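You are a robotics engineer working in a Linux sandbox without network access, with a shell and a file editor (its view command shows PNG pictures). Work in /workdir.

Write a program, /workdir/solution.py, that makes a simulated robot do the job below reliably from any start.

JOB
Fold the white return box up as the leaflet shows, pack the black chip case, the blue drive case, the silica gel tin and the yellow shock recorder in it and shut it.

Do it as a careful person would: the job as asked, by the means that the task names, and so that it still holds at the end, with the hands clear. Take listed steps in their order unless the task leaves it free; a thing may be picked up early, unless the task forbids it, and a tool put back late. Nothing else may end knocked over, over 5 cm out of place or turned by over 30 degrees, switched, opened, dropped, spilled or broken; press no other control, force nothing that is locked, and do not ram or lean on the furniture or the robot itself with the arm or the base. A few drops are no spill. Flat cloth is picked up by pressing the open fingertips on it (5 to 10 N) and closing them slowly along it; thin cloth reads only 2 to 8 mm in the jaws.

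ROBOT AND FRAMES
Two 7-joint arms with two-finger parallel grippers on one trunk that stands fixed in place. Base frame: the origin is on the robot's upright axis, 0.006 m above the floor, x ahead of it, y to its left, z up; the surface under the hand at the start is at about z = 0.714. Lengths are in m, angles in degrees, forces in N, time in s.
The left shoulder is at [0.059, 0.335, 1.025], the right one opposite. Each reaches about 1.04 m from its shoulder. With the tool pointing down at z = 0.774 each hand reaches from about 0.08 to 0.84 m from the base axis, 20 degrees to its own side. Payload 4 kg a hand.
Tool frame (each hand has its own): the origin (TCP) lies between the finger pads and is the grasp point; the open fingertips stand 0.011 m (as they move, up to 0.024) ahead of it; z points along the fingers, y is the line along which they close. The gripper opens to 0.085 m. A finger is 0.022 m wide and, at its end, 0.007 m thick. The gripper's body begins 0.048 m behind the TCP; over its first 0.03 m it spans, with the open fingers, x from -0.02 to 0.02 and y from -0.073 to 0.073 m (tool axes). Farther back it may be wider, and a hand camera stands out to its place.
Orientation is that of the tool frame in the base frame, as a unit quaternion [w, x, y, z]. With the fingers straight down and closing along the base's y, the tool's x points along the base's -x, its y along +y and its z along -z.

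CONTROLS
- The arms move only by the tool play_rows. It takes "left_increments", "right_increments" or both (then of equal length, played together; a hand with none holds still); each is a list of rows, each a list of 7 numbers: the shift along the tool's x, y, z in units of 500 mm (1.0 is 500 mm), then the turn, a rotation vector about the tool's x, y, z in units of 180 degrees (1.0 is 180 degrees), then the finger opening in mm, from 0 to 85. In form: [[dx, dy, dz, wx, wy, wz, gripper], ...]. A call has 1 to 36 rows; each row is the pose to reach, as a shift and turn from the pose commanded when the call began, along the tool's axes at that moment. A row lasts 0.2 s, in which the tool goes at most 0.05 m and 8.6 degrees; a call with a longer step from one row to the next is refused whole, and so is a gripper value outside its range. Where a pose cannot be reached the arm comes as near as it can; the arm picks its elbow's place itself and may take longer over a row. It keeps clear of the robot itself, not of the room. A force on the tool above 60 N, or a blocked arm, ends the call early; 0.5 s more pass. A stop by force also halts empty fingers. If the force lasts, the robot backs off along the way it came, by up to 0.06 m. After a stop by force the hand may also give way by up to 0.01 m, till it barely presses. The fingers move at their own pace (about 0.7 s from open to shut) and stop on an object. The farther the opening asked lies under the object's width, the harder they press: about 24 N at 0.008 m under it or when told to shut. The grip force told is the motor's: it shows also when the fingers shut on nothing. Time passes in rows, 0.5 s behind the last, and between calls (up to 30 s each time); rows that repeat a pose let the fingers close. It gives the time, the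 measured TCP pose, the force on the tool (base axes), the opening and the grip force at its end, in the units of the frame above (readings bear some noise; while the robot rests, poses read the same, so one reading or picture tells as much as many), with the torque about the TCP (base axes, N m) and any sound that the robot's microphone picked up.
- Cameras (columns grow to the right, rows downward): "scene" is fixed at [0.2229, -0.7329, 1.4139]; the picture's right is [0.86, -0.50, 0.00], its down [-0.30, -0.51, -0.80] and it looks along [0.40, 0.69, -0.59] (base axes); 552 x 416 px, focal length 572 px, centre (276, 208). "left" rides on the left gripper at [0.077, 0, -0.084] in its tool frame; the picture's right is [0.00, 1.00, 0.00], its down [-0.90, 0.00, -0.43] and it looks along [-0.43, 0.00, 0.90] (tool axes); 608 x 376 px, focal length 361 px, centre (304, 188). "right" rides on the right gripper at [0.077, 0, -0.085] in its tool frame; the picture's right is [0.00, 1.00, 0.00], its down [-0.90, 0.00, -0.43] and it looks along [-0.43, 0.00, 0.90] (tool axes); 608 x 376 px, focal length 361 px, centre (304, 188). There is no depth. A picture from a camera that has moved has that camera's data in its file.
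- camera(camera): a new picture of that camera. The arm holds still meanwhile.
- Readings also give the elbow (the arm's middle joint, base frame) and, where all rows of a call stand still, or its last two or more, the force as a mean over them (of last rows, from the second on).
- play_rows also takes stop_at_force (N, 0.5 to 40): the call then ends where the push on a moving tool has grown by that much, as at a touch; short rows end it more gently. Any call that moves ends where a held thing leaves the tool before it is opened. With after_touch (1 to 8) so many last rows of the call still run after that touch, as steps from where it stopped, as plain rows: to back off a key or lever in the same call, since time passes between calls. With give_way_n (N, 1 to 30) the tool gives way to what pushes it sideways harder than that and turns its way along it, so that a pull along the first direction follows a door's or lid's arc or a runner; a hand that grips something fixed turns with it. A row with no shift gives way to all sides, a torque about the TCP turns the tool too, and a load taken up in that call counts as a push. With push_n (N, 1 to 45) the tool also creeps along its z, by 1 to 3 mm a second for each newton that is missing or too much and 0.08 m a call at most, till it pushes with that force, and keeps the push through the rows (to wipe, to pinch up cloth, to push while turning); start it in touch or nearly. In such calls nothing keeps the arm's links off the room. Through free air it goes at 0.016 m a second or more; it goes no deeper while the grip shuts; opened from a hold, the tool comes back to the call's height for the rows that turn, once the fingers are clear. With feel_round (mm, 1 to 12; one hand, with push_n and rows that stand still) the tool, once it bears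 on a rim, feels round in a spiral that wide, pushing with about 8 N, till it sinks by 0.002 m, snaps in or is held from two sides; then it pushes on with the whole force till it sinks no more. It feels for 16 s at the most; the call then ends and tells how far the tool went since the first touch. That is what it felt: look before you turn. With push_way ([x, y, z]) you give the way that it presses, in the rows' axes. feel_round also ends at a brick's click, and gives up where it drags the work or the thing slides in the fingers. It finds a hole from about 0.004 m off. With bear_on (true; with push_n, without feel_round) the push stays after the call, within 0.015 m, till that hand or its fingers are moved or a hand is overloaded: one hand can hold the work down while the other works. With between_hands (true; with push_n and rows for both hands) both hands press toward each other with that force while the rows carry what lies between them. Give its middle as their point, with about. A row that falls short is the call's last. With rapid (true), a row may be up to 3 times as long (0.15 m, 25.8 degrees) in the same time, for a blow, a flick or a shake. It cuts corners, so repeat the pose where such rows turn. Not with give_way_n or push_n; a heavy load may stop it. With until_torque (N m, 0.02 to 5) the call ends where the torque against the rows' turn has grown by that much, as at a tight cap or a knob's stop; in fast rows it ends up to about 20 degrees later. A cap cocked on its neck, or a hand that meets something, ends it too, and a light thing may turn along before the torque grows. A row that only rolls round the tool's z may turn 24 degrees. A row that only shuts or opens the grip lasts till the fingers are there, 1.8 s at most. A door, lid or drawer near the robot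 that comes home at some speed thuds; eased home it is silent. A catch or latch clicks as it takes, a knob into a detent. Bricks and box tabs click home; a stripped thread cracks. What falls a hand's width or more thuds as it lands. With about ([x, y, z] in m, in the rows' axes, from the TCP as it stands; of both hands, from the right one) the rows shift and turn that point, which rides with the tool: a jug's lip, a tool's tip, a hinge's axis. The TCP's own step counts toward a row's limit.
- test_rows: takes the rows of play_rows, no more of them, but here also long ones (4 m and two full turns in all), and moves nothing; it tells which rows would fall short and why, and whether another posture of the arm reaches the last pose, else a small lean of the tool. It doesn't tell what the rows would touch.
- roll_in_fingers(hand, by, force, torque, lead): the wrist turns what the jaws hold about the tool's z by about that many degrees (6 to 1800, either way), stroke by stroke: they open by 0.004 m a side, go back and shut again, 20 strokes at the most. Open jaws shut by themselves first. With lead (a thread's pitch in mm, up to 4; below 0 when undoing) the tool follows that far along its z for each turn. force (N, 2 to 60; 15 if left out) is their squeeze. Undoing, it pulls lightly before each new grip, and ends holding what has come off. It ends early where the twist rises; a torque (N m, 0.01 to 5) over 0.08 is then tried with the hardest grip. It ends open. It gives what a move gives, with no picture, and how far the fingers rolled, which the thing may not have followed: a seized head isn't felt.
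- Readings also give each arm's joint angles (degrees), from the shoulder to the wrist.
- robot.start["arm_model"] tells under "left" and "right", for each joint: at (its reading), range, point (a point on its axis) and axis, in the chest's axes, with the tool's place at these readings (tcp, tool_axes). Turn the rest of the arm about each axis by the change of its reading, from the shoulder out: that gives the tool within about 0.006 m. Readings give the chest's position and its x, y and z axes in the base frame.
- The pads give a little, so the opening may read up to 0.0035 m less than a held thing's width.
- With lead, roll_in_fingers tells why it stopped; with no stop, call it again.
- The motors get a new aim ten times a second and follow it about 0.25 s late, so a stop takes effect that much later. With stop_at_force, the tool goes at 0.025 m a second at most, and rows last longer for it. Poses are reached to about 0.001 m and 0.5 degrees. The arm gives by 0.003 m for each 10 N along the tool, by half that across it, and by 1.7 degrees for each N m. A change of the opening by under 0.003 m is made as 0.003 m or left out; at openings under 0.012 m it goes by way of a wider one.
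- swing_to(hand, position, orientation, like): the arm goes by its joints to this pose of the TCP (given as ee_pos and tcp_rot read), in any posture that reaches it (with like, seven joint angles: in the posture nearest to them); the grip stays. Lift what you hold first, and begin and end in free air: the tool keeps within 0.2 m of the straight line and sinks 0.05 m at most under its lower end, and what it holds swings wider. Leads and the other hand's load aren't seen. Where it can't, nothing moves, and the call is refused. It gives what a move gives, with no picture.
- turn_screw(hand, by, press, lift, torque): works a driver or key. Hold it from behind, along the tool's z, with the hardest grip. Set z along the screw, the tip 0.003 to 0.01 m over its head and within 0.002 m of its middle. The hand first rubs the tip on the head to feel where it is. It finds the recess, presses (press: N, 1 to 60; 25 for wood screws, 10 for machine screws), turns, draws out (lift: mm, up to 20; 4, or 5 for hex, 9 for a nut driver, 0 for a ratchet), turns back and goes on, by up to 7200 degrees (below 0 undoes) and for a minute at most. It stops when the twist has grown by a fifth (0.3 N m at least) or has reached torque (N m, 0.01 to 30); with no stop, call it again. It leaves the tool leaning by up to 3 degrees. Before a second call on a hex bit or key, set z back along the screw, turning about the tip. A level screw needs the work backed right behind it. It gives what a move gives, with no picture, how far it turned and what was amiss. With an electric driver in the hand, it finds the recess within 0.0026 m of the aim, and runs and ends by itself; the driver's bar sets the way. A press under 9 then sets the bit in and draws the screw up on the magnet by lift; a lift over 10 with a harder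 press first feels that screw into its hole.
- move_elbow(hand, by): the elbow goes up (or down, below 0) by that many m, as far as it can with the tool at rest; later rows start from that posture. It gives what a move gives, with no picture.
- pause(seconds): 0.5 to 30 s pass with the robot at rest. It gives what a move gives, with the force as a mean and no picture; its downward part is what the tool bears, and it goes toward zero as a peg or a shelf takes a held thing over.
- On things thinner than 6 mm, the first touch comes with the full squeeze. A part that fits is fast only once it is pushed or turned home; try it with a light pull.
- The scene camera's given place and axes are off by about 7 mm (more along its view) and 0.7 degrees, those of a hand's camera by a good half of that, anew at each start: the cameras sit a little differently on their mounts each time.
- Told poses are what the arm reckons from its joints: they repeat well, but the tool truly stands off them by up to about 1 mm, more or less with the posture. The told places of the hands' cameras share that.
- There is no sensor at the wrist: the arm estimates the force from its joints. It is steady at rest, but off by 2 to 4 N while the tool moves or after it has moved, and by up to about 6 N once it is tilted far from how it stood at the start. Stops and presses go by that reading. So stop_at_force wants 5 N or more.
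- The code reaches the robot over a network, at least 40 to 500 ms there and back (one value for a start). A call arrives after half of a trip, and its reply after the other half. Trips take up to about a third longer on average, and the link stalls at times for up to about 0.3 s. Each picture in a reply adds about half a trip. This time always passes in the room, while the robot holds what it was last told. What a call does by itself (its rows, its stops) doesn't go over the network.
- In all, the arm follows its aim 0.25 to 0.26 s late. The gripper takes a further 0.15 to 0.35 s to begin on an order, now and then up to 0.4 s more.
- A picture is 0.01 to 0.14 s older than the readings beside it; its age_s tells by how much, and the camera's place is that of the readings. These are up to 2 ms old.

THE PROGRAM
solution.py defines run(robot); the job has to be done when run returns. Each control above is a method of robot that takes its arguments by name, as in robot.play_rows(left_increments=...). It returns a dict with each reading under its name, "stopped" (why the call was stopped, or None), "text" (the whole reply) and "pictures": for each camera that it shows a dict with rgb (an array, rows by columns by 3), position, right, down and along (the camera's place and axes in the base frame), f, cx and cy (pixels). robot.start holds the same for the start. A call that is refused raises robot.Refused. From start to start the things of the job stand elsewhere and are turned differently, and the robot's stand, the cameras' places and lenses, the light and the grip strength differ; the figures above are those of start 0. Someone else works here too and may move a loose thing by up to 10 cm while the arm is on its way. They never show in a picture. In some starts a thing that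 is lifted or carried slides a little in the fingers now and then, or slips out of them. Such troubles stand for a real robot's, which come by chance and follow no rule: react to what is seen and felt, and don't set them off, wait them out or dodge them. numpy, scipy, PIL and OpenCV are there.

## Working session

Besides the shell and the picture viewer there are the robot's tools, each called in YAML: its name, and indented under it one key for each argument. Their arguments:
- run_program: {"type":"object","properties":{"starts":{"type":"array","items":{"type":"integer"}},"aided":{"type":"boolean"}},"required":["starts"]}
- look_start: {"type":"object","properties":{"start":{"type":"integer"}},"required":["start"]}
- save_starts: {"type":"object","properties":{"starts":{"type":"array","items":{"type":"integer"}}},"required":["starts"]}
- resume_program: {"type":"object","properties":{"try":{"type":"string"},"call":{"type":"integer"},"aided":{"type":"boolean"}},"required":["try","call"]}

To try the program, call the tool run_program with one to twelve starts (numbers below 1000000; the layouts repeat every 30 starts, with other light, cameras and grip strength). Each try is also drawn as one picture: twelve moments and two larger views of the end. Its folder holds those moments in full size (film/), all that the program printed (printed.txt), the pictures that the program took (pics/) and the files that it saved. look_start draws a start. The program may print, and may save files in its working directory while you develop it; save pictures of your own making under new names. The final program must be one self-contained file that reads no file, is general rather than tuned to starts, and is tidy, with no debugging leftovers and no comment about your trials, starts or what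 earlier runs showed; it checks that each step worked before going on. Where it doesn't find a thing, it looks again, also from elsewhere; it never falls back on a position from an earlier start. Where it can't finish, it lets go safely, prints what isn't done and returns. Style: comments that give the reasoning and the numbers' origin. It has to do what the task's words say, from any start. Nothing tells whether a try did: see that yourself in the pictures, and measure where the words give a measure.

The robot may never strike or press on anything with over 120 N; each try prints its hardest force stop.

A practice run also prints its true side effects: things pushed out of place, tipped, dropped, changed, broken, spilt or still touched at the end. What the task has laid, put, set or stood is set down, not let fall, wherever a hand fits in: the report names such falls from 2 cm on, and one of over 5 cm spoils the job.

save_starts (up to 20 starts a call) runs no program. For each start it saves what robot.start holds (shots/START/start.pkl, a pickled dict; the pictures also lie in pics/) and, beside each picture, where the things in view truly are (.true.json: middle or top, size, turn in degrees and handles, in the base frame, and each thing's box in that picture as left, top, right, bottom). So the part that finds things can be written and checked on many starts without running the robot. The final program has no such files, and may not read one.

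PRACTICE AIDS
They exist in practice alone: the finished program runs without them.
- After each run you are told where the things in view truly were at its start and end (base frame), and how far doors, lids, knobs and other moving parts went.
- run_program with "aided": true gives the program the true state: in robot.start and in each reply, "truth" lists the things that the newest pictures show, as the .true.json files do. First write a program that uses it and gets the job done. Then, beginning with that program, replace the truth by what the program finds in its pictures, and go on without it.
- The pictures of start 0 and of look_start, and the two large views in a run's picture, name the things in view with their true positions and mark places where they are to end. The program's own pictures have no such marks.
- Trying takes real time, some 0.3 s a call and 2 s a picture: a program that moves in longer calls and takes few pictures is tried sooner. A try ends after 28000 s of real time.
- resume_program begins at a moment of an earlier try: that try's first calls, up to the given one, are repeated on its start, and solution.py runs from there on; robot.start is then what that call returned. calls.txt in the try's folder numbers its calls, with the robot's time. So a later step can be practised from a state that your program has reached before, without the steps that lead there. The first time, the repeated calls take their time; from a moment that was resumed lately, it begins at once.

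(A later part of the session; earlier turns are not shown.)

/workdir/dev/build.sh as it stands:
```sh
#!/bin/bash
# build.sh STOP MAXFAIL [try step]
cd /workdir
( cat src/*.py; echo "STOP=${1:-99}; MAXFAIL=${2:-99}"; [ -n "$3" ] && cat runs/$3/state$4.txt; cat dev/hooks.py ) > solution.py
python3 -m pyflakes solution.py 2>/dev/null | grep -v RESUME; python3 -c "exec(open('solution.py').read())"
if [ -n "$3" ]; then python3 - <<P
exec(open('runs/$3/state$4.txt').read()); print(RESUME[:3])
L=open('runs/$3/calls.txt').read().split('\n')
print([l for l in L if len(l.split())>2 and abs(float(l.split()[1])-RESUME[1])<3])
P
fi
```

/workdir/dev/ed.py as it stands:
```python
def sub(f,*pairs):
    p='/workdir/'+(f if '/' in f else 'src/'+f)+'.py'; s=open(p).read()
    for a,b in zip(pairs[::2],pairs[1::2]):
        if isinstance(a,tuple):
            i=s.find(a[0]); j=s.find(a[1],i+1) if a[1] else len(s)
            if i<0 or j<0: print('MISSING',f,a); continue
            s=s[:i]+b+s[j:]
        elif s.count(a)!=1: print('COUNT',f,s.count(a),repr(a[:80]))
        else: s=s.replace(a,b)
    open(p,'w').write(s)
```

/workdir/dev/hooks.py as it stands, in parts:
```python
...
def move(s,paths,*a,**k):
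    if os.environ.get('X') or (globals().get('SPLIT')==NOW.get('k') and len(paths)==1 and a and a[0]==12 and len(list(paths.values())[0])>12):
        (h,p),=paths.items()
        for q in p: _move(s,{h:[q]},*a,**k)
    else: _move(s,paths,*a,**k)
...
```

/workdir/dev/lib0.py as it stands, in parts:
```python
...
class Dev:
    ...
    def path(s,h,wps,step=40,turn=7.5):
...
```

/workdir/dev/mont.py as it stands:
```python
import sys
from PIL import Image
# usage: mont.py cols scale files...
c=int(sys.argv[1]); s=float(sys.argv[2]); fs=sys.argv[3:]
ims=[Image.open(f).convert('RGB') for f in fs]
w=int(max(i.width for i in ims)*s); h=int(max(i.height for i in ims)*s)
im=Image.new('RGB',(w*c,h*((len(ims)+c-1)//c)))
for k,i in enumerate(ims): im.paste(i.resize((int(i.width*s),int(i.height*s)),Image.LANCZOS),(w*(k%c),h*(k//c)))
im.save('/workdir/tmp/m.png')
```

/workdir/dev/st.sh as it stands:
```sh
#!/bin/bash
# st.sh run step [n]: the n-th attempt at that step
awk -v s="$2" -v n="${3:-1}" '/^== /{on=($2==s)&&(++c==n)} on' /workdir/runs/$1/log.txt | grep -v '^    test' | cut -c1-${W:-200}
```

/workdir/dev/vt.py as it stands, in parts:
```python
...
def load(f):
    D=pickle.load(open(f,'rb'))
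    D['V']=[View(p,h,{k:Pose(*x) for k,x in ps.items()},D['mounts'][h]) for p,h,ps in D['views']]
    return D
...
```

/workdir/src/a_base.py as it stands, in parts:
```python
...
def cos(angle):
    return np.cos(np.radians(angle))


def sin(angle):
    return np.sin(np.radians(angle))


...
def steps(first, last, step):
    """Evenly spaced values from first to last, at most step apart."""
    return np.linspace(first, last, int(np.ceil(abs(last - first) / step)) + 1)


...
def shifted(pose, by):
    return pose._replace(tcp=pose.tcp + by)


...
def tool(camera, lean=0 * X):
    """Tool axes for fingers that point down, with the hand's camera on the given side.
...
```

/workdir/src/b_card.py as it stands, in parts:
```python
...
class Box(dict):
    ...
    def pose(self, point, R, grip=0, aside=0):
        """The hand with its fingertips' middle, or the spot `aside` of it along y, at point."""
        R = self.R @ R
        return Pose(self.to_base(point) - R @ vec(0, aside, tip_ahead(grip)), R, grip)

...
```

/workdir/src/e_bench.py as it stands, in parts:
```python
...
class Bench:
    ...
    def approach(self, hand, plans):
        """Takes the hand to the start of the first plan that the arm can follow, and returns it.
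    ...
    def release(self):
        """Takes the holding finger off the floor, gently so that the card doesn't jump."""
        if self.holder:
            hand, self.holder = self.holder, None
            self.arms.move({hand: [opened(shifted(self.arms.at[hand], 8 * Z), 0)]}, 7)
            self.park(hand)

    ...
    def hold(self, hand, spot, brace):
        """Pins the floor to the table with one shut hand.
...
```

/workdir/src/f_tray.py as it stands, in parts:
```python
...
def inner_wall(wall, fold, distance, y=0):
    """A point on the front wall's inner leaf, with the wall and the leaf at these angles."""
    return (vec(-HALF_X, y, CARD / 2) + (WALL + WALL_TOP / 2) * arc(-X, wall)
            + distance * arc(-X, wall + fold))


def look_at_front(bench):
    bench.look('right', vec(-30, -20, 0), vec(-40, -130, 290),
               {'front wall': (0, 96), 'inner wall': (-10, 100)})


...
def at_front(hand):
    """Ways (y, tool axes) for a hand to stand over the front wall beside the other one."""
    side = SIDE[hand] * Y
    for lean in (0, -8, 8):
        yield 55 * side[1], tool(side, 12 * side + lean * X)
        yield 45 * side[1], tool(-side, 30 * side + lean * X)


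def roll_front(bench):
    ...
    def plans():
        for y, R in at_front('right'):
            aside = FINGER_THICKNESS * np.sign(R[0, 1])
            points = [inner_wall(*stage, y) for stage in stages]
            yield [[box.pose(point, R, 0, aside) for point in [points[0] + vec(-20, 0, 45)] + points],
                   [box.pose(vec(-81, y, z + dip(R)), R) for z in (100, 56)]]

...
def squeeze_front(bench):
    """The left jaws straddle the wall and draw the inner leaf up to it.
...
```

resume_program:
  try: "057_start0"
  call: 198
  aided: true

```text
start 0: the program ran to its end; ended at 478 s after 41 calls; force stops 0; side effects: rb box front is still touched; rb box inner is still touched; rb box roll is still touched; picture: runs/060_start0/film.png
truly, at the start (base frame, m): white return box middle [0.49, 0.116, 0.716], turned -70.0 degrees; black chip case middle [0.264, -0.03, 0.723], turned 170.0 degrees; white return box inside top [0.491, 0.117, 0.717], turned -70.0 degrees; blue drive case middle [0.385, -0.071, 0.723], turned -51.0 degrees; silica gel tin middle [0.48, -0.089, 0.723], turned -90.0 degrees; yellow shock recorder middle [0.584, -0.086, 0.723], turned 43.0 degrees; folded blue t-shirt middle [0.453, -0.313, 0.744], turned -89.0 degrees; folded blue t-shirt middle [0.47, -0.308, 0.724], turned -92.0 degrees; white return box left side middle [0.446, 0.236, 0.716], turned to 0.0 degrees (shut 90.0, open 0.0); white return box back wall middle [0.595, 0.155, 0.716], turned to -0.0 degrees (shut 90.0, open 0.0); white return box left back ear middle [0.55, 0.274, 0.716], turned to 0.0 degrees (shut 90.0, open 0.0); white return box right front ear middle [0.428, -0.042, 0.716], turned to -0.0 degrees (shut 90.0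, open 0.0); white return box front wall middle [0.384, 0.077, 0.716], turned to -0.0 degrees (shut 90.0, open 0.0); white return box left front ear middle [0.34, 0.196, 0.716], turned to -0.0 degrees (shut 90.0, open 0.0); white return box right side middle [0.534, -0.003, 0.716], turned to 0.0 degrees (shut 90.0, open 0.0); white return box lid middle [0.695, 0.192, 0.716], turned to 0.0 degrees (shut 90.0, open 0.0)
truly, at the end (base frame, m): white return box middle [0.469, 0.118, 0.716], turned -69.0 degrees; black chip case middle [0.264, -0.03, 0.723], turned 170.0 degrees; white return box inside top [0.47, 0.118, 0.717], turned -69.0 degrees; blue drive case middle [0.385, -0.071, 0.723], turned -51.0 degrees; silica gel tin middle [0.48, -0.089, 0.723], turned -90.0 degrees; yellow shock recorder middle [0.584, -0.086, 0.723], turned 43.0 degrees; white return box right front ear middle [0.416, 0.021, 0.741], turned to 89.6 degrees (shut 90.0, open 0.0); white return box wall top middle [0.39, 0.088, 0.768], turned to 78.9 degrees (shut 90.0, open 0.0); white return box inner wall middle [0.398, 0.091, 0.744], turned to 89.3 degrees (shut 90.0, open 0.0); white return box front wall middle [0.387, 0.087, 0.742], turned to 88.8 degrees (shut 90.0, open 0.0); white return box left side middle [0.433, 0.212, 0.742], turned to 91.5 degrees (shut 90.0, open 0.0); white return box right side middle [0.504, 0.023, 0.742], turned to 91.5 degrees (shut 90.0, open 0.0); white return box right back ear middle [0.569, 0.078, 0.741], turned to 96.7 degrees (shut 90.0, open 0.0); white return box left back ear middle [0.52, 0.214, 0.741], turned to 92.9 degrees (shut 90.0, open 0.0); white return box back wall middle [0.574, 0.157, 0.716], turned to -0.0 degrees (shut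 90.0, open 0.0); white return box lid middle [0.674, 0.195, 0.716], turned to -0.0 degrees (shut 90.0, open 0.0)
truly, parts that move: white return box left side turns from 90 (shut) to 0 (open) degrees: 0 at the start, 0 to 157.9 on the way, 91.5 at the end; white return box back wall turns from 90 (shut) to 0 (open) degrees: -0 at the start, -0.1 to -0 on the way, -0 at the end; white return box left back ear turns from 90 (shut) to 0 (open) degrees: 0 at the start, -68.9 to 160.5 on the way, 92.9 at the end; white return box right front ear turns from 90 (shut) to 0 (open) degrees: -0 at the start, -72.2 to 157.2 on the way, 89.6 at the end; white return box front wall turns from 90 (shut) to 0 (open) degrees: -0 at the start, -0 to 90.8 on the way, 88.8 at the end; white return box left front ear turns from 90 (shut) to 0 (open) degrees: -0 at the start, -68.9 to 156.6 on the way, 89.6 at the end; white return box right side turns from 90 (shut) to 0 (open) degrees: 0 at the start, 0 to 158.9 on the way, 91.5 at the end; white return box lid turns from 90 (shut) to 0 (open) degrees: 0 at the start, 0 to 0 on the way, -0 at the end
```

```bash
cd /workdir; dev/st.sh 060_start0 7 | sed 's/ L\[[^]]*\]c-\?[0-9]*//g' | cut -c1-160
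```

```text
== 7 locking the front wall t=312.1
  413s r[-53 -128 171] F[3 -2 1] g85 x=470 y=121 yaw=22 LS=92 RFE=90 LBE=93 RS=92 IW=39 WT=57 LFE=90 FW=52 RBE=97 
  413s pic1 right 
  LOOK True sup 0.94 err [-0.7 1.1 -0.3 -0.1] IW 59/39! WT 40/57! FW 54/52 9.2s
  425s r[-142 -220 230] F[0 0 0] g85 
  428s l[40 10 20] F[0 1 0] g0.0 
  430s l[39 9 7] F[-4 2 17] g0.0 
  431s l[39 9 7] F[1 3 32] g0.0 
  432s l[39 9 7] F[7 0 34] g0.0 
  438s r[-148 -55 74] F[1 1 0] g0.0 
  438s r[-145 -56 75] F[1 1 1] g0.0 
  440s r[-127 -55 29] F[-0 1 1] g0.0 FW=60 
  441s r[-124 -55 33] F[1 -0 1] g0.0 FW=64 
  441s r[-119 -55 37] F[0 1 -0] g0.0 FW=69 
  442s r[-117 -56 39] F[-0 -1 0] g0.0 FW=72 
  443s r[-112 -55 41] F[-0 1 -0] g0.0 FW=77 
  444s r[-109 -56 43] F[-1 -1 0] g0.0 FW=82 
  445s r[-104 -55 44] F[-0 -1 1] g0.0 FW=87 
  445s r[-100 -55 45] F[-3 0 1] g0.0 FW=90 
  446s r[-100 -55 45] F[-9 -1 3] g0.0 RFE=95 LFE=95 
  447s r[-95 -56 55] F[0 -1 1] g0.0 RFE=92 LFE=92 FW=88 
  448s r[-91 -55 57] F[-5 1 4] g0.0 FW=91 
  448s r[-86 -55 58] F[-6 1 7] g0.0 RFE=99 WT=71 LFE=99 
  449s r[-74 -55 55] F[0 0 4] g0.0 RFE=95 IW=42 WT=74 LFE=95 FW=76 
  450s r[-69 -55 54] F[-2 1 9] g0.0 IW=44 WT=72 
  451s r[-63 -55 50] F[-0 -0 10] g0.0 IW=51 WT=69 FW=78 
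  452s r[-58 -54 48] F[-1 0 17] g0.0 IW=57 WT=65 
  452s r[-53 -54 43] F[1 -0 19] g0.0 IW=69 WT=56 FW=81 
  454s l[38 9 15] F[-1 -1 -0] g0.0 
  458s l[47 252 218] F[-1 1 1] g0.0 IW=72 FW=83 
  465s l[-77 55 75] F[0 -0 0] g85 x=465 y=117 RFE=90 IW=63 WT=76 LFE=90 FW=86 
  467s l[-75 55 22] F[-1 -0 0] g85 IW=61 
  473s l[-80 54 18] F[2 0 10] g18 x=470 IW=86 WT=81 FW=89 
  474s l[-80 54 18] F[2 0 10] g18 
  476s r[-80 -55 67] F[2 0 1] g0.0 IW=88 
  477s r[-78 -55 56] F[3 0 5] g0.0 WT=79 
  478s r[-76 -56 51] F[6 1 4] g0.0 
FAILED lock_front the right fingertips do not bear on the card
STOP 478.1
```

```bash
cd /workdir; dev/st.sh 060_start0 7 | tail -9| cut -c1-160; ls runs/060_start0/film | tail -4; python3 dev/mont.py 2 1 $(ls runs/060_start0/film/* | tail -4)
```

```text
  465s l[-77 55 75] F[0 -0 0] g85 L[0 12]c90 x=465 y=117 RFE=90 IW=63 WT=76 LFE=90 FW=86 
  467s l[-75 55 22] F[-1 -0 0] g85 L[-0 12]c90 IW=61 
  473s l[-80 54 18] F[2 0 10] g18 L[-1 12]c89 x=470 IW=86 WT=81 FW=89 
  474s l[-80 54 18] F[2 0 10] g18 L[-1 12]c89 
  476s r[-80 -55 67] F[2 0 1] g0.0 L[0 -12]c-90 IW=88 
  477s r[-78 -55 56] F[3 0 5] g0.0 L[0 -12]c-90 WT=79 
  478s r[-76 -56 51] F[6 1 4] g0.0 L[-0 -12]c-90 
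FAILED lock_front the right fingertips do not bear on the card
STOP 478.1
08_266s.png
09_338s.png
10_406s.png
11_478s.png
```

View /workdir/runs/060_start0/film.png

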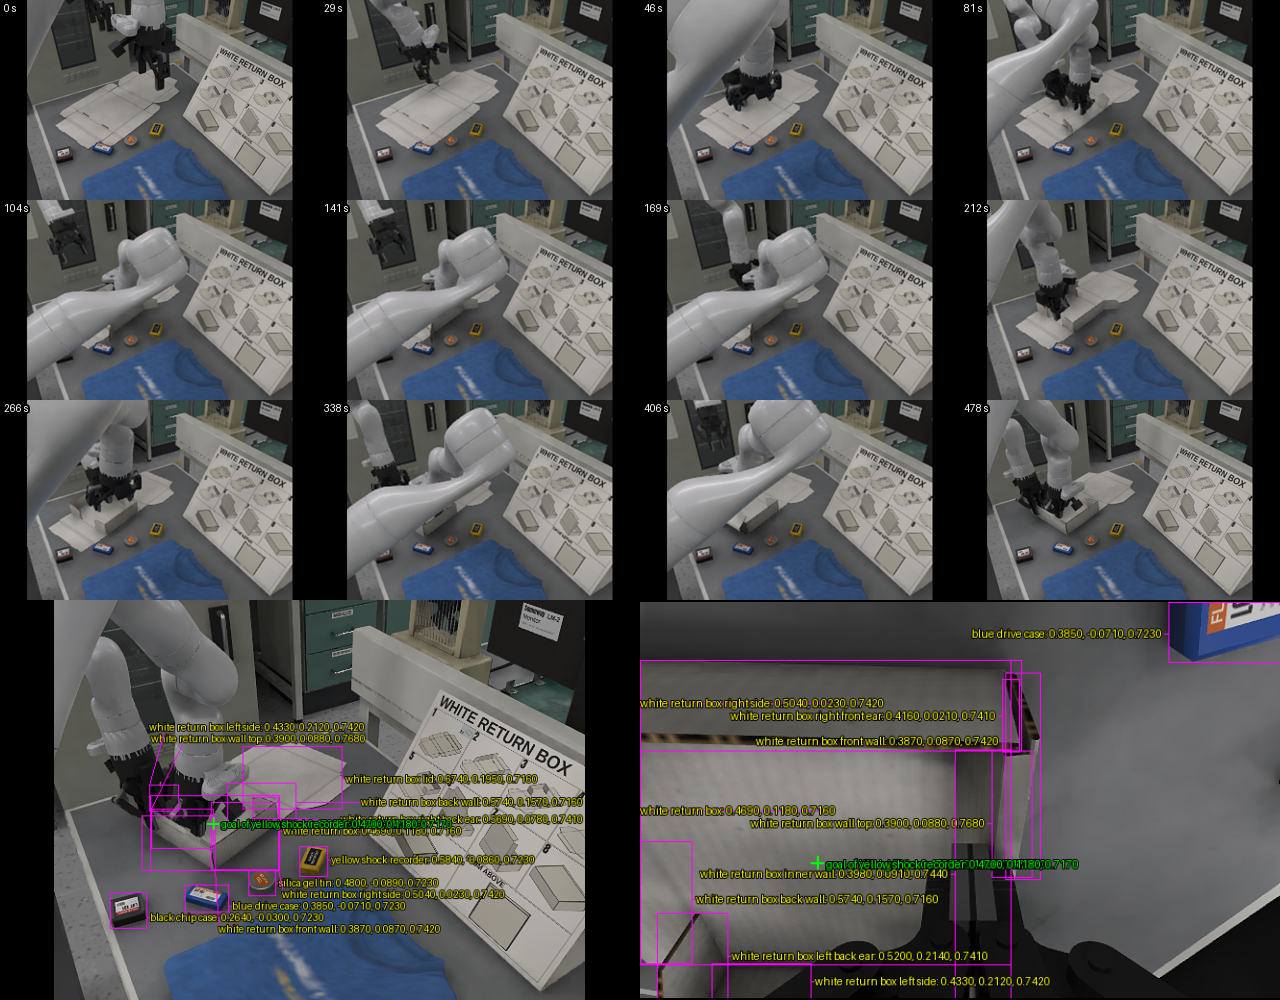

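```bash
cd /workdir; python3 - <<'E'
import pickle,glob,numpy as np
for f in glob.glob('runs/060_start0/look*.pkl'):
    d=pickle.load(open(f,'rb')); print({k:round(float(d['after'][k]),1) for k in('x','y','yaw')},{k:round(d['true'][k],1) for k in('x','y','yaw')})
    a=d['after']; c,s=np.cos(np.radians(a['yaw'])),np.sin(np.radians(a['yaw']))
    for n,p in dict(box=(469,118),RFE=(416,21),WT=(390,88),FW=(387,87),LS=(433,212),RS=(504,23),lid=(674,195)).items():
        q=np.array(p)-[a['x'],a['y']]; print(n,round(c*q[0]+s*q[1],1),round(-s*q[0]+c*q[1],1))
E
tail -4 runs/060_start0/joints.txt; grep -n "class Box" -A40 src/a_base.py src/b_card.py | grep -A12 "def pose"
```

```text
{'x': 469.3, 'y': 122.1, 'yaw': 21.9} {'x': 470.0, 'y': 121.0, 'yaw': 22.0}
box -1.8 -3.7
RFE -87.2 -73.8
WT -86.3 -2.0
FW -89.4 -1.8
LS -0.0 97.0
RS -4.8 -104.9
lid 217.2 -8.9
473.8 7 left 1364 316 [17 36 -9 132 -38 4 -97] [373 147 756] [0.09 -0.19 -0.98] [-0.36 0.91 -0.21]
475.6 7 right 1337 502 [32 42 -10 96 -8 39 -101] [417 37 804] [-0.08 0.19 -0.98] [0.37 -0.91 -0.21]
477.2 7 right 1331 500 [32 43 -10 96 -8 37 -101] [419 37 793] [-0.08 0.20 -0.98] [0.37 -0.91 -0.21]
478.1 7 right 1329 500 [32 44 -10 96 -8 37 -100] [421 37 789] [-0.08 0.20 -0.98] [0.37 -0.91 -0.21]
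src/b_card.py-122-    def pose(self, point, R, grip=0, aside=0):
src/b_card.py-123-        """The hand with its fingertips' middle, or the spot `aside` of it along y, at point."""
src/b_card.py-124-        R = self.R @ R
src/b_card.py-125-        return Pose(self.to_base(point) - R @ vec(0, aside, tip_ahead(grip)), R, grip)
src/b_card.py-126-
src/b_card.py-127-    def frames(self):
src/b_card.py-128-        """For each panel, the turn and shift from the flat blank to the base frame."""
src/b_card.py-129-        frames = {'floor': (self.R, self.origin)}
src/b_card.py-130-        for name, panel in list(PANELS.items())[1:]:
src/b_card.py-131-            R, shift = frames[panel.parent]
src/b_card.py-132-            fold = turn(np.cross(panel.outward, Z), self[name])
src/b_card.py-133-            pivot = panel.crease + CARD / 2 * Z
src/b_card.py-134-            frames[name] = R @ fold, shift + R @ (pivot - fold @ pivot)
```

```bash
cd /workdir; python3 - <<'E'
import pickle,glob,numpy as np
for r in sorted(glob.glob('runs/0[45]*')):
  for f in sorted(glob.glob(r+'/look*.pkl')):
    try: d=pickle.load(open(f,'rb'))
    except Exception as e: break
    a,t=d['before'],d['true']
    if a['inner wall']==90 and t:
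        out=[]
        for y in (55,-55):
            c,s=np.cos(np.radians(d['after']['yaw'])),np.sin(np.radians(d['after']['yaw']))
            q=np.array([t['x']+c*-83-s*y-a['x'],t['y']+s*-83+c*y-a['y']])
            c,s=np.cos(np.radians(a['yaw'])),np.sin(np.radians(a['yaw']))
            out.append(round(c*q[0]+s*q[1]+83,1))
        print(r,out,round(d['after']['yaw']-a['yaw'],1)); break
E
```

```text
runs/052_start2 [np.float64(-1.7), np.float64(-1.7)] 0.0
runs/052_start3 [np.float64(-0.3), np.float64(-1.6)] -0.7
runs/053_start12 [np.float64(-1.3), np.float64(-1.0)] 0.1
runs/053_start24 [np.float64(-0.5), np.float64(-0.3)] 0.1
runs/053_start8 [np.float64(-0.2), np.float64(0.3)] 0.2
runs/054_start3 [np.float64(5.1), np.float64(4.3)] -0.4
runs/055_start2 [np.float64(0.4), np.float64(-0.3)] -0.4
runs/055_start7 [np.float64(2.8), np.float64(2.6)] -0.1
runs/055_start8 [np.float64(33.5), np.float64(32.5)] -0.5
runs/055_start9 [np.float64(0.7), np.float64(1.6)] 0.5
runs/058_start0 [np.float64(-1.9), np.float64(-1.3)] 0.3
runs/059_start0 [np.float64(-1.1), np.float64(-1.6)] -0.3
```

```bash
cd /workdir; sed -i 's/vec(-81, y, z + dip(R))/vec(-82.5, y, z + dip(R))/' src/f_tray.py; dev/build.sh 8 2 057_start0 7 >/dev/null; echo "FRESH=1" >> solution.py
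```

```text
(no output)
```

resume_program:
  try: "057_start0"
  call: 198
  aided: true

```text
start 0: the program ran to its end; ended at 662 s after 118 calls; force stops 1, the hardest at 60 N; side effects: none; picture: runs/061_start0/film.png
truly, at the start (base frame, m): white return box middle [0.49, 0.116, 0.716], turned -70.0 degrees; black chip case middle [0.264, -0.03, 0.723], turned 170.0 degrees; white return box inside top [0.491, 0.117, 0.717], turned -70.0 degrees; blue drive case middle [0.385, -0.071, 0.723], turned -51.0 degrees; silica gel tin middle [0.48, -0.089, 0.723], turned -90.0 degrees; yellow shock recorder middle [0.584, -0.086, 0.723], turned 43.0 degrees; folded blue t-shirt middle [0.453, -0.313, 0.744], turned -89.0 degrees; folded blue t-shirt middle [0.47, -0.308, 0.724], turned -92.0 degrees; white return box left side middle [0.446, 0.236, 0.716], turned to 0.0 degrees (shut 90.0, open 0.0); white return box back wall middle [0.595, 0.155, 0.716], turned to -0.0 degrees (shut 90.0, open 0.0); white return box left back ear middle [0.55, 0.274, 0.716], turned to 0.0 degrees (shut 90.0, open 0.0); white return box right front ear middle [0.428, -0.042, 0.716], turned to -0.0 degrees (shut 90.0, open 0.0); white return box front wall middle [0.384, 0.077, 0.716], turned to -0.0 degrees (shut 90.0, open 0.0); white return box left front ear middle [0.34, 0.196, 0.716], turned to -0.0 degrees (shut 90.0, open 0.0); white return box right side middle [0.534, -0.003, 0.716], turned to 0.0 degrees (shut 90.0, open 0.0); white return box lid middle [0.695, 0.192, 0.716], turned to 0.0 degrees (shut 90.0, open 0.0)
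truly, at the end (base frame, m): white return box middle [0.446, 0.11, 0.716], turned -73.0 degrees; black chip case middle [0.264, -0.03, 0.723], turned 170.0 degrees; white return box inside top [0.448, 0.111, 0.718], turned -73.0 degrees; blue drive case middle [0.385, -0.071, 0.723], turned -51.0 degrees; silica gel tin middle [0.48, -0.089, 0.723], turned -90.0 degrees; yellow shock recorder middle [0.584, -0.086, 0.723], turned 43.0 degrees; white return box wall top middle [0.366, 0.086, 0.767], turned to 94.2 degrees (shut 90.0, open 0.0); white return box left side middle [0.417, 0.207, 0.742], turned to 91.5 degrees (shut 90.0, open 0.0); white return box inner wall middle [0.37, 0.087, 0.741], turned to 85.0 degrees (shut 90.0, open 0.0); white return box front wall middle [0.363, 0.085, 0.742], turned to 89.5 degrees (shut 90.0, open 0.0); white return box left back ear middle [0.504, 0.203, 0.741], turned to 92.5 degrees (shut 90.0, open 0.0); white return box right side middle [0.476, 0.014, 0.742], turned to 91.5 degrees (shut 90.0, open 0.0); white return box right back ear middle [0.544, 0.064, 0.741], turned to 96.2 degrees (shut 90.0, open 0.0); white return box back wall middle [0.554, 0.143, 0.716], turned to -0.2 degrees (shut 90.0, open 0.0); folded blue t-shirt middle [0.453, -0.313, 0.744], turned -89.0 degrees; folded blue t-shirt middle [0.47, -0.308, 0.724], turned -92.0 degrees
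truly, parts that move: white return box left side turns from 90 (shut) to 0 (open) degrees: 0 at the start, 0 to 92 on the way, 91.5 at the end; white return box back wall turns from 90 (shut) to 0 (open) degrees: -0 at the start, -0.4 to -0 on the way, -0.2 at the end; white return box left back ear turns from 90 (shut) to 0 (open) degrees: 0 at the start, 0 to 93 on the way, 92.5 at the end; white return box right front ear turns from 90 (shut) to 0 (open) degrees: -0 at the start, -0 to 111.9 on the way, 89.6 at the end; white return box front wall turns from 90 (shut) to 0 (open) degrees: -0 at the start, -0 to 91.3 on the way, 89.5 at the end; white return box left front ear turns from 90 (shut) to 0 (open) degrees: -0 at the start, -0 to -0 on the way, -0 at the end; white return box right side turns from 90 (shut) to 0 (open) degrees: 0 at the start, 0 to 92.1 on the way, 91.5 at the end; white return box lid turns from 90 (shut) to 0 (open) degrees: 0 at the start, 0 to 0.1 on the way, 0 at the end
Trouble: stopped in row 3 (right hand): the force on the tool passed its limit at 60 N (the readings are from after the stop); the commanded pose is now the measured one
Trouble: the inner leaf has not come up to the wall
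```

```bash
cd /workdir; cat runs/061_start0/log.txt | sed 's/ L\[[^]]*\]c-\?[0-9]*//g' | cut -c1-160 | tail -n +9 | head -70
```

```text
  432s l[41 10 7] F[5 2 34] g0.0 
  433s l[41 10 7] F[7 0 38] g0.0 
  438s r[-148 -54 75] F[1 1 1] g0.0 
  443s r[-52 -55 42] F[0 -1 17] g0.0 RFE=95 IW=69 FW=80 
  445s l[41 10 15] F[0 0 -1] g0.0 
  448s l[48 253 218] F[-1 -1 1] g0.0 IW=72 FW=82 
  455s l[-75 55 76] F[-1 -1 1] g85 x=464 y=117 RFE=90 IW=61 WT=77 FW=86 
  457s l[-75 54 21] F[-0 1 0] g85 
  462s l[-79 53 18] F[3 1 12] g20 x=469 yaw=20 IW=81 WT=84 FW=89 
  464s l[-79 53 18] F[3 1 12] g20 
  466s r[-82 -56 66] F[1 -0 -1] g0.0 IW=82 
  467s r[-81 -55 56] F[1 0 7] g0.0 
  468s r[-81 -55 56] F[-0 -1 12] g0.0 
  469s l[-79 53 18] F[-0 -1 0] g19 y=119 WT=82 
  471s l[-80 53 19] F[-1 -1 -0] g19 r[-76 -56 51] F[1 -0 1] g0.0 IW=84  stops so far: 1, the hardest at 60 N stopped in row 3 (right hand): the force on the too
FAILED lock_front stopped in row 3 (right hand): the force on the tool passed its limit at 60 N (the readings are from after the stop); the commanded pose is no
  472s l[-80 53 19] F[-1 -0 0] g19 r[-76 -56 51] F[2 -0 0] g0.0  stops so far: 1, the hardest at 60 N
  473s l[-80 54 21] F[-0 -1 2] g39 x=466 IW=67 WT=81  stops so far: 1, the hardest at 60 N
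  475s l[-81 67 79] F[-1 -0 0] g39 x=462 yaw=17 IW=54 WT=66 FW=77  stops so far: 1, the hardest at 60 N
  476s r[-77 -69 110] F[2 1 -1] g0.0 IW=49 WT=57 FW=52  stops so far: 1, the hardest at 60 N
    test left: row 7, 8, 9 (row 7: joint 6, 7; short by 0.001 m and 7.0 degrees; another posture of the arm r [24 25 2 133 -34 16 -100]
    test left: row 7, 8, 9 (row 7: joint 6, 7; short by 0.004 m and 22.0 degrees; another posture of the arm  [24 25 2 133 -34 16 -100]
    test left: row 6, 7, 8 (row 6: joint 6, 7; short by 0.002 m and 13.0 degrees; another posture of the arm  [24 25 2 133 -34 16 -100]
    test left: row 6, 7, 8 (row 6: joint 6, 7; short by 0.005 m and 28.0 degrees; another posture of the arm  [24 25 2 133 -34 16 -100]
  477s l[-80 67 145] F[-1 -0 0] g39  stops so far: 1, the hardest at 60 N
  488s  stops so far: 1, the hardest at 60 N
  490s l[49 253 220] F[0 -1 1] g39  stops so far: 1, the hardest at 60 N
  495s r[-140 -215 217] F[1 -0 -1] g0.0  stops so far: 1, the hardest at 60 N
== 7 locking the front wall t=494.7
  497s r[-54 -127 171] F[2 -2 2] g85  stops so far: 1, the hardest at 60 N
  497s pic2 right 
  LOOK True sup 0.95 err [-0.5 0.8 -0.2 0.0] FW 54/52 IW 67/49! WT 41/57! 10.1s
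  510s r[-115 -233 230] F[2 -0 2] g85  stops so far: 1, the hardest at 60 N
  514s l[42 10 20] F[0 -0 -1] g0.0  stops so far: 1, the hardest at 60 N
  516s l[40 9 7] F[-4 3 16] g0.0  stops so far: 1, the hardest at 60 N
  517s l[40 9 7] F[1 2 32] g0.0  stops so far: 1, the hardest at 60 N
  518s l[40 9 7] F[5 1 34] g0.0  stops so far: 1, the hardest at 60 N
  518s l[40 9 7] F[8 1 34] g0.0  stops so far: 1, the hardest at 60 N
  524s r[-148 -56 74] F[1 -0 0] g0.0  stops so far: 1, the hardest at 60 N
  530s r[-55 -52 49] F[-6 -0 28] g0.0 RFE=98 IW=76 WT=46 FW=73  stops so far: 1, the hardest at 60 N
  531s l[39 9 15] F[-0 -0 1] g0.0  stops so far: 1, the hardest at 60 N
  536s l[33 252 218] F[-0 -0 1] g0.0 FW=78  stops so far: 1, the hardest at 60 N
  542s l[-76 56 73] F[-0 -1 2] g85 FW=81  stops so far: 1, the hardest at 60 N
  544s l[-76 55 21] F[0 1 0] g85  stops so far: 1, the hardest at 60 N
  550s l[-81 55 18] F[3 -1 6] g43 x=449 y=114 IW=111 WT=22 FW=89  stops so far: 1, the hardest at 60 N
  552s l[-82 55 17] F[2 0 5] g42  stops so far: 1, the hardest at 60 N
FAILED lock_front the inner leaf has not come up to the wall
  552s l[-82 55 17] F[-0 -1 2] g42 r[-57 -54 32] F[1 1 -0] g0.0 IW=113  stops so far: 1, the hardest at 60 N
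  554s l[-82 55 20] F[-0 -1 1] g62 RFE=92 IW=83 WT=49 FW=82  stops so far: 1, the hardest at 60 N
  556s l[-81 68 80] F[-0 -1 -0] g62  stops so far: 1, the hardest at 60 N
  557s r[-57 -67 91] F[1 0 -0] g0.0 x=447 y=112 IW=64 WT=51 FW=52  stops so far: 1, the hardest at 60 N
    test left: row 7, 8, 9 (row 7: joint 6, 7; short by 0.002 m and 7.0 degrees; another posture of the arm r [18 26 -2 132 -30 18 -98]
    test left: row 7, 8, 9 (row 7: joint 6, 7; short by 0.004 m and 23.0 degrees; another posture of the arm  [18 26 -2 132 -30 18 -98]
    test left: row 6, 7, 8 (row 6: joint 6, 7; short by 0.002 m and 13.0 degrees; another posture of the arm  [18 26 -2 132 -30 18 -98]
    test left: row 6, 7, 8 (row 6: joint 6, 7; short by 0.005 m and 28.0 degrees; another posture of the arm  [18 26 -2 132 -30 18 -98]
  558s l[-81 68 149] F[-1 -0 1] g62  stops so far: 1, the hardest at 60 N
  568s  stops so far: 1, the hardest at 60 N
  570s l[35 255 223] F[0 -2 0] g62  stops so far: 1, the hardest at 60 N
  576s r[-113 -228 219] F[2 1 0] g0.0  stops so far: 1, the hardest at 60 N
== 7 locking the front wall t=576.4
  579s r[-53 -128 170] F[3 -2 1] g85  stops so far: 1, the hardest at 60 N
  579s pic3 right 
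  LOOK True sup 0.95 err [-0.6 0.7 -0.2 -0.3] FW 54/52 IW 78/64! WT 39/51! 9.9s
  591s r[-99 -238 230] F[2 1 -1] g85  stops so far: 1, the hardest at 60 N
  595s l[41 10 18] F[-0 -0 -0] g0.0  stops so far: 1, the hardest at 60 N
  596s l[41 10 7] F[-2 3 17] g0.0  stops so far: 1, the hardest at 60 N
  597s l[41 10 7] F[1 1 31] g0.0  stops so far: 1, the hardest at 60 N
  598s l[41 11 7] F[5 1 36] g0.0  stops so far: 1, the hardest at 60 N
  604s r[-148 -55 74] F[-0 -0 0] g0.0  stops so far: 1, the hardest at 60 N
  609s r[-85 -56 53] F[-26 -4 48] g0.0 x=449 RFE=112 IW=49 WT=60 FW=91  stops so far: 1, the hardest at 60 N
```

```bash
cd /workdir; cat > tmp/e1.py <<'E'
import sys; sys.path.insert(0,'dev')
from ed import sub
sub('f_tray',
("def roll_front(bench):", "def squeeze_front"),
'''def roll_front(bench):
    """The right fingertips roll the inner leaf over the ears and down inside.

    A stage is the wall's angle, the leaf's angle and how far along the leaf they press.
    """
    def plans():
        points = [inner_wall(*stage) for stage in stages]
        for y, R in at_front('right'):
            yield [[box.pose(point + y * Y, R, 0, FINGER_THICKNESS * np.sign(R[0, 1]))
                    for point in [points[0] + vec(-20, 0, 45)] + points]]

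    box = bench.box
    rising = steps(min(box['front wall'] - 6, 40), 88, 6)
    if box['wall top'] + box['inner wall'] < 60:
        # A short push close behind the top strip starts its outer crease, which would otherwise
        # leave all the bending to the inner one.  Pushed at its far end, the leaf bends both alike.
        stages = [(a, np.interp(a, [40, 88], [20, 35]), np.interp(a, [64, 88], [36, 19])) for a in rising]
        stages += [(88, f, 17) for f in steps(45, 95, 10)] + [(88, 70, 22), (88, 60, 32)]
        stages += [(88, f, np.interp(f, [60, 110], [41, 45])) for f in steps(60, 126, 6)]
    else:
        # A leaf that is bent already is wrapped tightly round the ears, or the wall would fall back.
        stages = [(a, 0, -11) for a in rising] + [(88, 0, -2)]
        stages += [(88, 140, 8), (88, 140, 16), (88, 135, 25), (88, 130, 35), (88, 126, 45)]
    bench.arms.move({'right': bench.approach('right', plans())[0]}, 12)
    box.update({'front wall': 88, 'wall top': 70, 'inner wall': 68})


''',
("def lock_front(bench):", "    for force in (41"),
'''def lock_front(bench):
    """Folds the inner leaf down and presses its tabs into the floor's slots.

    The slots are barely wider than the tabs, so the right fingers bear on the
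    wall's top while the jaws close the last 4 mm: the tabs drop in as they pass.
    """
    def plans():
        for lean in (0, -8, 8):
            for camera in (X, -X, -Y):
                R = tool(camera, vec(lean, -6, 0))
                yield [[bench.box.pose(vec(-83, -55, z), R) for z in (100, 57)]]

    arms = bench.arms
    if not bench.holder:
        bench.box.update({'front wall': 50, 'wall top': 40, 'inner wall': 45})
        look_at_front(bench)
        bench.hold('left', vec(40, 10, 0), -X)
    roll_front(bench)
    bench.release()
    squeeze_front(bench)
    above, on_top = bench.approach('right', plans())[0]
    arms.move({'right': [shifted(on_top, 8 * Z)]}, 20)
    free = arms.force['right']
    arms.move({'right': [shifted(on_top, -6 * Z)]}, 3)
''')
sub('dev/hooks', "'right joints'))]", "'right joints','stops so far'))]")
E
python3 tmp/e1.py; dev/build.sh 8 1 057_start0 7 >/dev/null; echo "FRESH=1; SPLIT=7" >> solution.py
```

```text
(no output)
```

resume_program:
  try: "057_start0"
  call: 198
  aided: true

```text
start 0: the program ran to its end; ended at 547 s after 80 calls; force stops 1, the hardest at 62 N; side effects: rb box is still touched; rb box roll is still touched; picture: runs/062_start0/film.png
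truly, at the start (base frame, m): white return box middle [0.49, 0.116, 0.716], turned -70.0 degrees; black chip case middle [0.264, -0.03, 0.723], turned 170.0 degrees; white return box inside top [0.491, 0.117, 0.717], turned -70.0 degrees; blue drive case middle [0.385, -0.071, 0.723], turned -51.0 degrees; silica gel tin middle [0.48, -0.089, 0.723], turned -90.0 degrees; yellow shock recorder middle [0.584, -0.086, 0.723], turned 43.0 degrees; folded blue t-shirt middle [0.453, -0.313, 0.744], turned -89.0 degrees; folded blue t-shirt middle [0.47, -0.308, 0.724], turned -92.0 degrees; white return box left side middle [0.446, 0.236, 0.716], turned to 0.0 degrees (shut 90.0, open 0.0); white return box back wall middle [0.595, 0.155, 0.716], turned to -0.0 degrees (shut 90.0, open 0.0); white return box left back ear middle [0.55, 0.274, 0.716], turned to 0.0 degrees (shut 90.0, open 0.0); white return box right front ear middle [0.428, -0.042, 0.716], turned to -0.0 degrees (shut 90.0, open 0.0); white return box front wall middle [0.384, 0.077, 0.716], turned to -0.0 degrees (shut 90.0, open 0.0); white return box left front ear middle [0.34, 0.196, 0.716], turned to -0.0 degrees (shut 90.0, open 0.0); white return box right side middle [0.534, -0.003, 0.716], turned to 0.0 degrees (shut 90.0, open 0.0); white return box lid middle [0.695, 0.192, 0.716], turned to 0.0 degrees (shut 90.0, open 0.0)
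truly, at the end (base frame, m): white return box middle [0.517, 0.204, 0.716], turned -37.0 degrees; black chip case middle [0.264, -0.03, 0.723], turned 170.0 degrees; white return box inside top [0.518, 0.205, 0.718], turned -37.0 degrees; blue drive case middle [0.385, -0.071, 0.723], turned -51.0 degrees; silica gel tin middle [0.48, -0.089, 0.723], turned -90.0 degrees; yellow shock recorder middle [0.584, -0.086, 0.723], turned 43.0 degrees; white return box wall top middle [0.453, 0.119, 0.765], turned to 60.7 degrees (shut 90.0, open 0.0); white return box right front ear middle [0.525, 0.096, 0.741], turned to 93.1 degrees (shut 90.0, open 0.0); white return box inner wall middle [0.468, 0.14, 0.777], turned to 33.4 degrees (shut 90.0, open 0.0); white return box front wall middle [0.458, 0.126, 0.739], turned to 65.1 degrees (shut 90.0, open 0.0); white return box left side middle [0.436, 0.265, 0.742], turned to 91.2 degrees (shut 90.0, open 0.0); white return box left back ear middle [0.508, 0.313, 0.741], turned to 92.3 degrees (shut 90.0, open 0.0); white return box back wall middle [0.584, 0.294, 0.716], turned to 0.0 degrees (shut 90.0, open 0.0); white return box right back ear middle [0.623, 0.224, 0.741], turned to 95.9 degrees (shut 90.0, open 0.0); white return box right side middle [0.597, 0.143, 0.742], turned to 91.2 degrees (shut 90.0, open 0.0); white return box lid middle [0.648, 0.379, 0.716], turned to -0.1 degrees (shut 90.0, open 0.0)
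truly, parts that move: white return box left side turns from 90 (shut) to 0 (open) degrees: 0 at the start, 0 to 91.5 on the way, 91.2 at the end; white return box back wall turns from 90 (shut) to 0 (open) degrees: -0 at the start, -0 to -0 on the way, 0 at the end; white return box left back ear turns from 90 (shut) to 0 (open) degrees: 0 at the start, 0 to 93 on the way, 92.3 at the end; white return box right front ear turns from 90 (shut) to 0 (open) degrees: -0 at the start, -0 to 111 on the way, 93.1 at the end; white return box front wall turns from 90 (shut) to 0 (open) degrees: -0 at the start, -0 to 91.2 on the way, 65.1 at the end; white return box left front ear turns from 90 (shut) to 0 (open) degrees: -0 at the start, -0 to -0 on the way, -0 at the end; white return box right side turns from 90 (shut) to 0 (open) degrees: 0 at the start, 0 to 91.5 on the way, 91.2 at the end; white return box lid turns from 90 (shut) to 0 (open) degrees: 0 at the start, -0.1 to 0 on the way, -0.1 at the end
Trouble: the inner leaf has not come up to the wall
```

```bash
cd /workdir; dev/st.sh 062_start0 7 | cut -c1-160 | tail -n +18 | head -60
```

```text
  445s r[-109 -56 43] F[-1 0 -1] g0.0 L[0 -12]c-90 FW=81 
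  446s r[-104 -55 44] F[-1 1 2] g0.0 L[0 -12]c-90 FW=86 
  447s r[-100 -55 45] F[-1 0 0] g0.0 L[0 -12]c-90 FW=90 
  448s r[-100 -55 45] F[-6 -1 3] g0.0 L[1 -12]c-90 RFE=91 
  448s r[-95 -55 55] F[0 3 1] g0.0 L[0 -12]c-90 FW=88 
  449s r[-94 -56 52] F[-7 -0 7] g0.0 L[1 -12]c-90 RFE=93 WT=62 FW=91 
  450s r[-93 -56 51] F[-16 -3 20] g0.0 L[1 -12]c-90 RFE=109 IW=35 WT=71 
  451s r[-92 -55 51] F[-27 -5 32] g0.0 L[2 -12]c-90 IW=27 WT=76 
  452s r[-92 -56 51] F[-27 -3 37] g0.0 L[3 -12]c-90 IW=24 WT=79 
  452s r[-92 -56 51] F[-26 1 43] g0.0 L[5 -11]c-90 IW=20 WT=81 
  454s l[38 11 16] F[-1 -1 -0] g0.0 L[-2 24]c-90 x=499 y=138 yaw=26 RFE=111 IW=26 WT=76 
  458s l[48 251 218] F[-1 1 1] g0.0 L[8 18]c-112 
  465s l[-75 55 75] F[0 -0 2] g85 L[-0 12]c90 
  467s l[-58 52 40] F[14 5 40] g84 L[-4 13]c90 RFE=108 IW=47 WT=65 
  472s l[-72 54 22] F[10 4 17] g27 L[-2 12]c91 x=481 y=151 yaw=40 RFE=90 IW=72 WT=89 
  474s l[-72 54 22] F[9 4 17] g27 L[-2 12]c91 
FAILED lock_front the inner leaf has not come up to the wall
  475s l[-70 54 22] F[0 2 3] g25 L[-3 12]c92 r[-59 -56 31] F[0 -1 1] g0.0 L[0 -12]c-90 x=483 IW=76 WT=86 
  477s l[-70 54 24] F[-0 1 1] g45 L[-2 12]c92 IW=60 FW=88 
  478s l[-74 67 82] F[0 -1 0] g44 L[-2 13]c92 x=493 y=173 yaw=45 IW=42 WT=57 FW=57 
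  480s r[-59 -69 90] F[2 1 -0] g0.0 L[0 -12]c-90 FW=53 
  482s l[-74 67 145] F[0 -0 -0] g44 L[-2 13]c92 
  493s 
  495s l[48 254 220] F[0 0 0] g44 L[7 19]c-112 
  500s r[-139 -216 217] F[3 0 -1] g0.0 L[-7 -19]c68 
```

```bash
cd /workdir; cat > tmp/e1.py <<'E'
import sys; sys.path.insert(0,'dev')
from ed import sub
sub('f_tray',
("        # A leaf that is bent already", "    bench.arms.move({'right': bench.approach"),
'''        # With the leaf bent already, they push the wall itself and keep it up by rubbing over its top.
        stages = [(a, 0, -11) for a in rising] + [(88, 0, 2), (88, 72, 8)]
        stages += [(88, np.interp(d, [26, 45], [114, 126]), d) for d in steps(15, 45, 6)]
''')
E
python3 tmp/e1.py; dev/build.sh 8 0 057_start0 7 >/dev/null; echo "FRESH=1; SPLIT=7" >> solution.py
```

```text
(no output)
```

resume_program:
  try: "057_start0"
  call: 198
  aided: true

```text
start 0: the program ran to its end; ended at 527 s after 81 calls; force stops 0; side effects: none; picture: runs/063_start0/film.png
truly, at the start (base frame, m): white return box middle [0.49, 0.116, 0.716], turned -70.0 degrees; black chip case middle [0.264, -0.03, 0.723], turned 170.0 degrees; white return box inside top [0.491, 0.117, 0.717], turned -70.0 degrees; blue drive case middle [0.385, -0.071, 0.723], turned -51.0 degrees; silica gel tin middle [0.48, -0.089, 0.723], turned -90.0 degrees; yellow shock recorder middle [0.584, -0.086, 0.723], turned 43.0 degrees; folded blue t-shirt middle [0.453, -0.313, 0.744], turned -89.0 degrees; folded blue t-shirt middle [0.47, -0.308, 0.724], turned -92.0 degrees; white return box left side middle [0.446, 0.236, 0.716], turned to 0.0 degrees (shut 90.0, open 0.0); white return box back wall middle [0.595, 0.155, 0.716], turned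 to -0.0 degrees (shut 90.0, open 0.0); white return box left back ear middle [0.55, 0.274, 0.716], turned to 0.0 degrees (shut 90.0, open 0.0); white return box right front ear middle [0.428, -0.042, 0.716], turned to -0.0 degrees (shut 90.0, open 0.0); white return box front wall middle [0.384, 0.077, 0.716], turned to -0.0 degrees (shut 90.0, open 0.0); white return box left front ear middle [0.34, 0.196, 0.716], turned to -0.0 degrees (shut 90.0, open 0.0); white return box right side middle [0.534, -0.003, 0.716], turned to 0.0 degrees (shut 90.0, open 0.0); white return box lid middle [0.695, 0.192, 0.716], turned to 0.0 degrees (shut 90.0, open 0.0)
truly, at the end (base frame, m): white return box middle [0.468, 0.12, 0.716], turned -68.0 degrees; black chip case middle [0.264, -0.03, 0.723], turned 170.0 degrees; white return box inside top [0.469, 0.121, 0.718], turned -68.0 degrees; blue drive case middle [0.385, -0.071, 0.723], turned -51.0 degrees; silica gel tin middle [0.48, -0.089, 0.723], turned -90.0 degrees; yellow shock recorder middle [0.584, -0.086, 0.723], turned 43.0 degrees; white return box wall top middle [0.39, 0.088, 0.768], turned to 76.8 degrees (shut 90.0, open 0.0); white return box inner wall middle [0.397, 0.091, 0.744], turned to 92.6 degrees (shut 90.0, open 0.0); white return box front wall middle [0.387, 0.087, 0.742], turned to 88.9 degrees (shut 90.0, open 0.0); white return box left side middle [0.429, 0.214, 0.742], turned to 91.5 degrees (shut 90.0, open 0.0); white return box right side middle [0.506, 0.027, 0.742], turned to 91.5 degrees (shut 90.0, open 0.0); white return box left back ear middle [0.515, 0.218, 0.741], turned to 92.9 degrees (shut 90.0, open 0.0); white return box right back ear middle [0.569, 0.084, 0.741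], turned to 96.7 degrees (shut 90.0, open 0.0); white return box back wall middle [0.571, 0.163, 0.716], turned to -0.1 degrees (shut 90.0, open 0.0); white return box left lid wing middle [0.629, 0.313, 0.716], turned to 0.0 degrees (shut 90.0, open 0.0); white return box lid middle [0.67, 0.204, 0.716], turned to 0.1 degrees (shut 90.0, open 0.0)
truly, parts that move: white return box left side turns from 90 (shut) to 0 (open) degrees: 0 at the start, 0 to 91.6 on the way, 91.5 at the end; white return box back wall turns from 90 (shut) to 0 (open) degrees: -0 at the start, -0.5 to -0 on the way, -0.1 at the end; white return box left back ear turns from 90 (shut) to 0 (open) degrees: 0 at the start, 0 to 93 on the way, 92.9 at the end; white return box right front ear turns from 90 (shut) to 0 (open) degrees: -0 at the start, -0 to 100 on the way, 89.6 at the end; white return box front wall turns from 90 (shut) to 0 (open) degrees: -0 at the start, -0 to 90.9 on the way, 88.9 at the end; white return box left front ear turns from 90 (shut) to 0 (open) degrees: -0 at the start, -0 to -0 on the way, -0 at the end; white return box right side turns from 90 (shut) to 0 (open) degrees: 0 at the start, 0 to 91.7 on the way, 91.5 at the end; white return box lid turns from 90 (shut) to 0 (open) degrees: 0 at the start, 0 to 0.1 on the way, 0.1 at the end
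```

```bash
cd /workdir; dev/st.sh 063_start0 7 | cut -c1-160 | tail -n +21 | head -60
```

```text
  447s r[-100 -55 45] F[-7 -1 3] g0.0 L[1 -12]c-90 RFE=94 
  448s r[-96 -55 59] F[0 1 2] g0.0 L[-0 -12]c-90 RFE=92 FW=83 
  449s r[-88 -56 60] F[1 1 0] g0.0 L[-0 -12]c-90 FW=90 
  450s r[-85 -55 57] F[-8 -1 15] g0.0 L[0 -12]c-90 RFE=99 WT=79 
  450s r[-80 -54 57] F[-11 -2 19] g0.0 L[0 -12]c-90 IW=32 WT=82 
  451s r[-68 -54 52] F[-0 0 9] g0.0 L[0 -12]c-90 RFE=97 IW=40 WT=79 FW=86 
  452s r[-63 -54 48] F[1 1 9] g0.0 L[-0 -12]c-90 IW=48 WT=76 
  453s r[-59 -55 38] F[2 1 3] g0.0 L[-0 -12]c-90 RFE=90 IW=58 WT=80 
  454s r[-56 -55 34] F[2 -1 3] g0.0 L[-0 -12]c-90 
  455s l[38 9 15] F[-0 0 0] g0.0 L[-2 25]c-90 x=466 
  459s l[48 252 217] F[-0 -0 1] g0.0 L[8 19]c-112 y=119 
  466s l[-75 55 75] F[-0 -0 1] g85 L[-0 12]c90 x=462 IW=55 
  468s l[-76 56 21] F[-1 -0 1] g85 L[0 12]c90 
  473s l[-80 55 17] F[3 -0 11] g20 L[-1 12]c90 x=468 y=123 IW=82 WT=84 FW=89 
  474s l[-80 55 17] F[3 0 11] g19 L[-1 12]c90 
  478s r[-83 -55 100] F[3 0 0] g0.0 L[0 -6]c0 IW=84 
  479s r[-83 -55 65] F[1 1 -1] g0.0 L[0 -6]c0 WT=82 
  481s r[-82 -55 56] F[-1 -1 8] g0.0 L[-0 -6]c0 IW=90 WT=79 
  482s r[-82 -55 55] F[1 0 11] g0.0 L[-0 -6]c0 
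  483s l[-82 54 17] F[0 -1 1] g16 L[-1 12]c90 IW=94 WT=76 
  484s r[-82 -55 55] F[-4 -3 32] g0.0 L[-1 -6]c-0 
  485s r[-82 -55 55] F[-1 -0 35] g0.0 L[-1 -7]c-0 
  486s r[-82 -55 55] F[-1 0 39] g0.0 L[-1 -7]c-0 
  488s l[-82 55 17] F[2 -1 1] g16 L[-1 12]c90 
  489s l[-82 55 17] F[2 -1 1] g16 L[-1 12]c90 
  490s l[-82 55 17] F[-0 2 1] g16 L[-1 12]c90 
  491s r[-82 -55 55] F[6 4 21] g0.0 L[-1 -7]c-0 
  492s r[-83 -56 56] F[4 2 17] g0.0 L[-1 -7]c-0 
  493s l[-82 54 17] F[-2 -1 0] g16 L[-1 12]c90 
  494s r[-82 -56 55] F[-5 -3 37] g0.0 L[-1 -6]c-0 
  496s r[-82 -56 55] F[-0 0 40] g0.0 L[-2 -7]c-0 
  497s l[-81 54 17] F[2 -0 -1] g16 L[-1 12]c90 
  498s l[-81 54 17] F[1 0 0] g16 L[-1 12]c90 
  499s l[-81 54 17] F[-0 -2 -0] g16 L[-1 12]c90 
  501s r[-83 -56 55] F[7 4 20] g0.0 L[-1 -7]c-0 
  502s r[-83 -56 56] F[4 2 17] g0.0 L[-1 -7]c-0 
  503s l[-81 54 17] F[-1 -2 1] g16 L[-1 12]c90 
  504s r[-83 -56 55] F[-5 -3 40] g0.0 L[-1 -6]c-0 
  505s r[-83 -56 55] F[-2 -0 43] g0.0 L[-2 -7]c-0 
  506s r[-82 -56 55] F[0 2 46] g0.0 L[-2 -7]c-0 
  508s l[-81 54 17] F[1 -1 2] g16 L[-1 12]c90 
  509s l[-81 54 17] F[2 -0 0] g16 L[-1 12]c90 
  510s l[-81 54 17] F[0 -2 0] g16 L[-1 12]c90 
  511s r[-83 -56 56] F[9 5 23] g0.0 L[-2 -7]c-0 
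  512s r[-83 -56 56] F[5 3 18] g0.0 L[-1 -7]c-0 IW=96 
  513s r[-83 -56 56] F[2 1 18] g0.0 L[-1 -7]c-0 
  514s l[-82 54 17] F[-0 -2 1] g16 L[-1 12]c90 
  516s r[-82 -56 55] F[-5 -2 41] g0.0 L[-1 -6]c-0 
  517s r[-82 -56 55] F[-1 -1 42] g0.0 L[-2 -7]c-0 
  517s r[-82 -56 55] F[0 0 46] g0.0 L[-2 -7]c-0 
  519s l[-81 54 17] F[2 -0 -0] g16 L[-1 12]c90 
  520s l[-82 54 17] F[2 0 1] g16 L[-1 12]c90 
  521s l[-82 54 17] F[0 -2 -1] g16 L[-1 12]c90 
  523s l[-81 55 18] F[1 0 1] g35 L[-1 12]c90 IW=94 
  525s l[-84 70 83] F[0 -1 0] g35 L[0 12]c90 
  527s r[-82 -56 101] F[1 1 0] g0.0 L[-0 -6]c-0 y=120 
FAILED lock_front the tabs have not clicked
STOP 527.2
```

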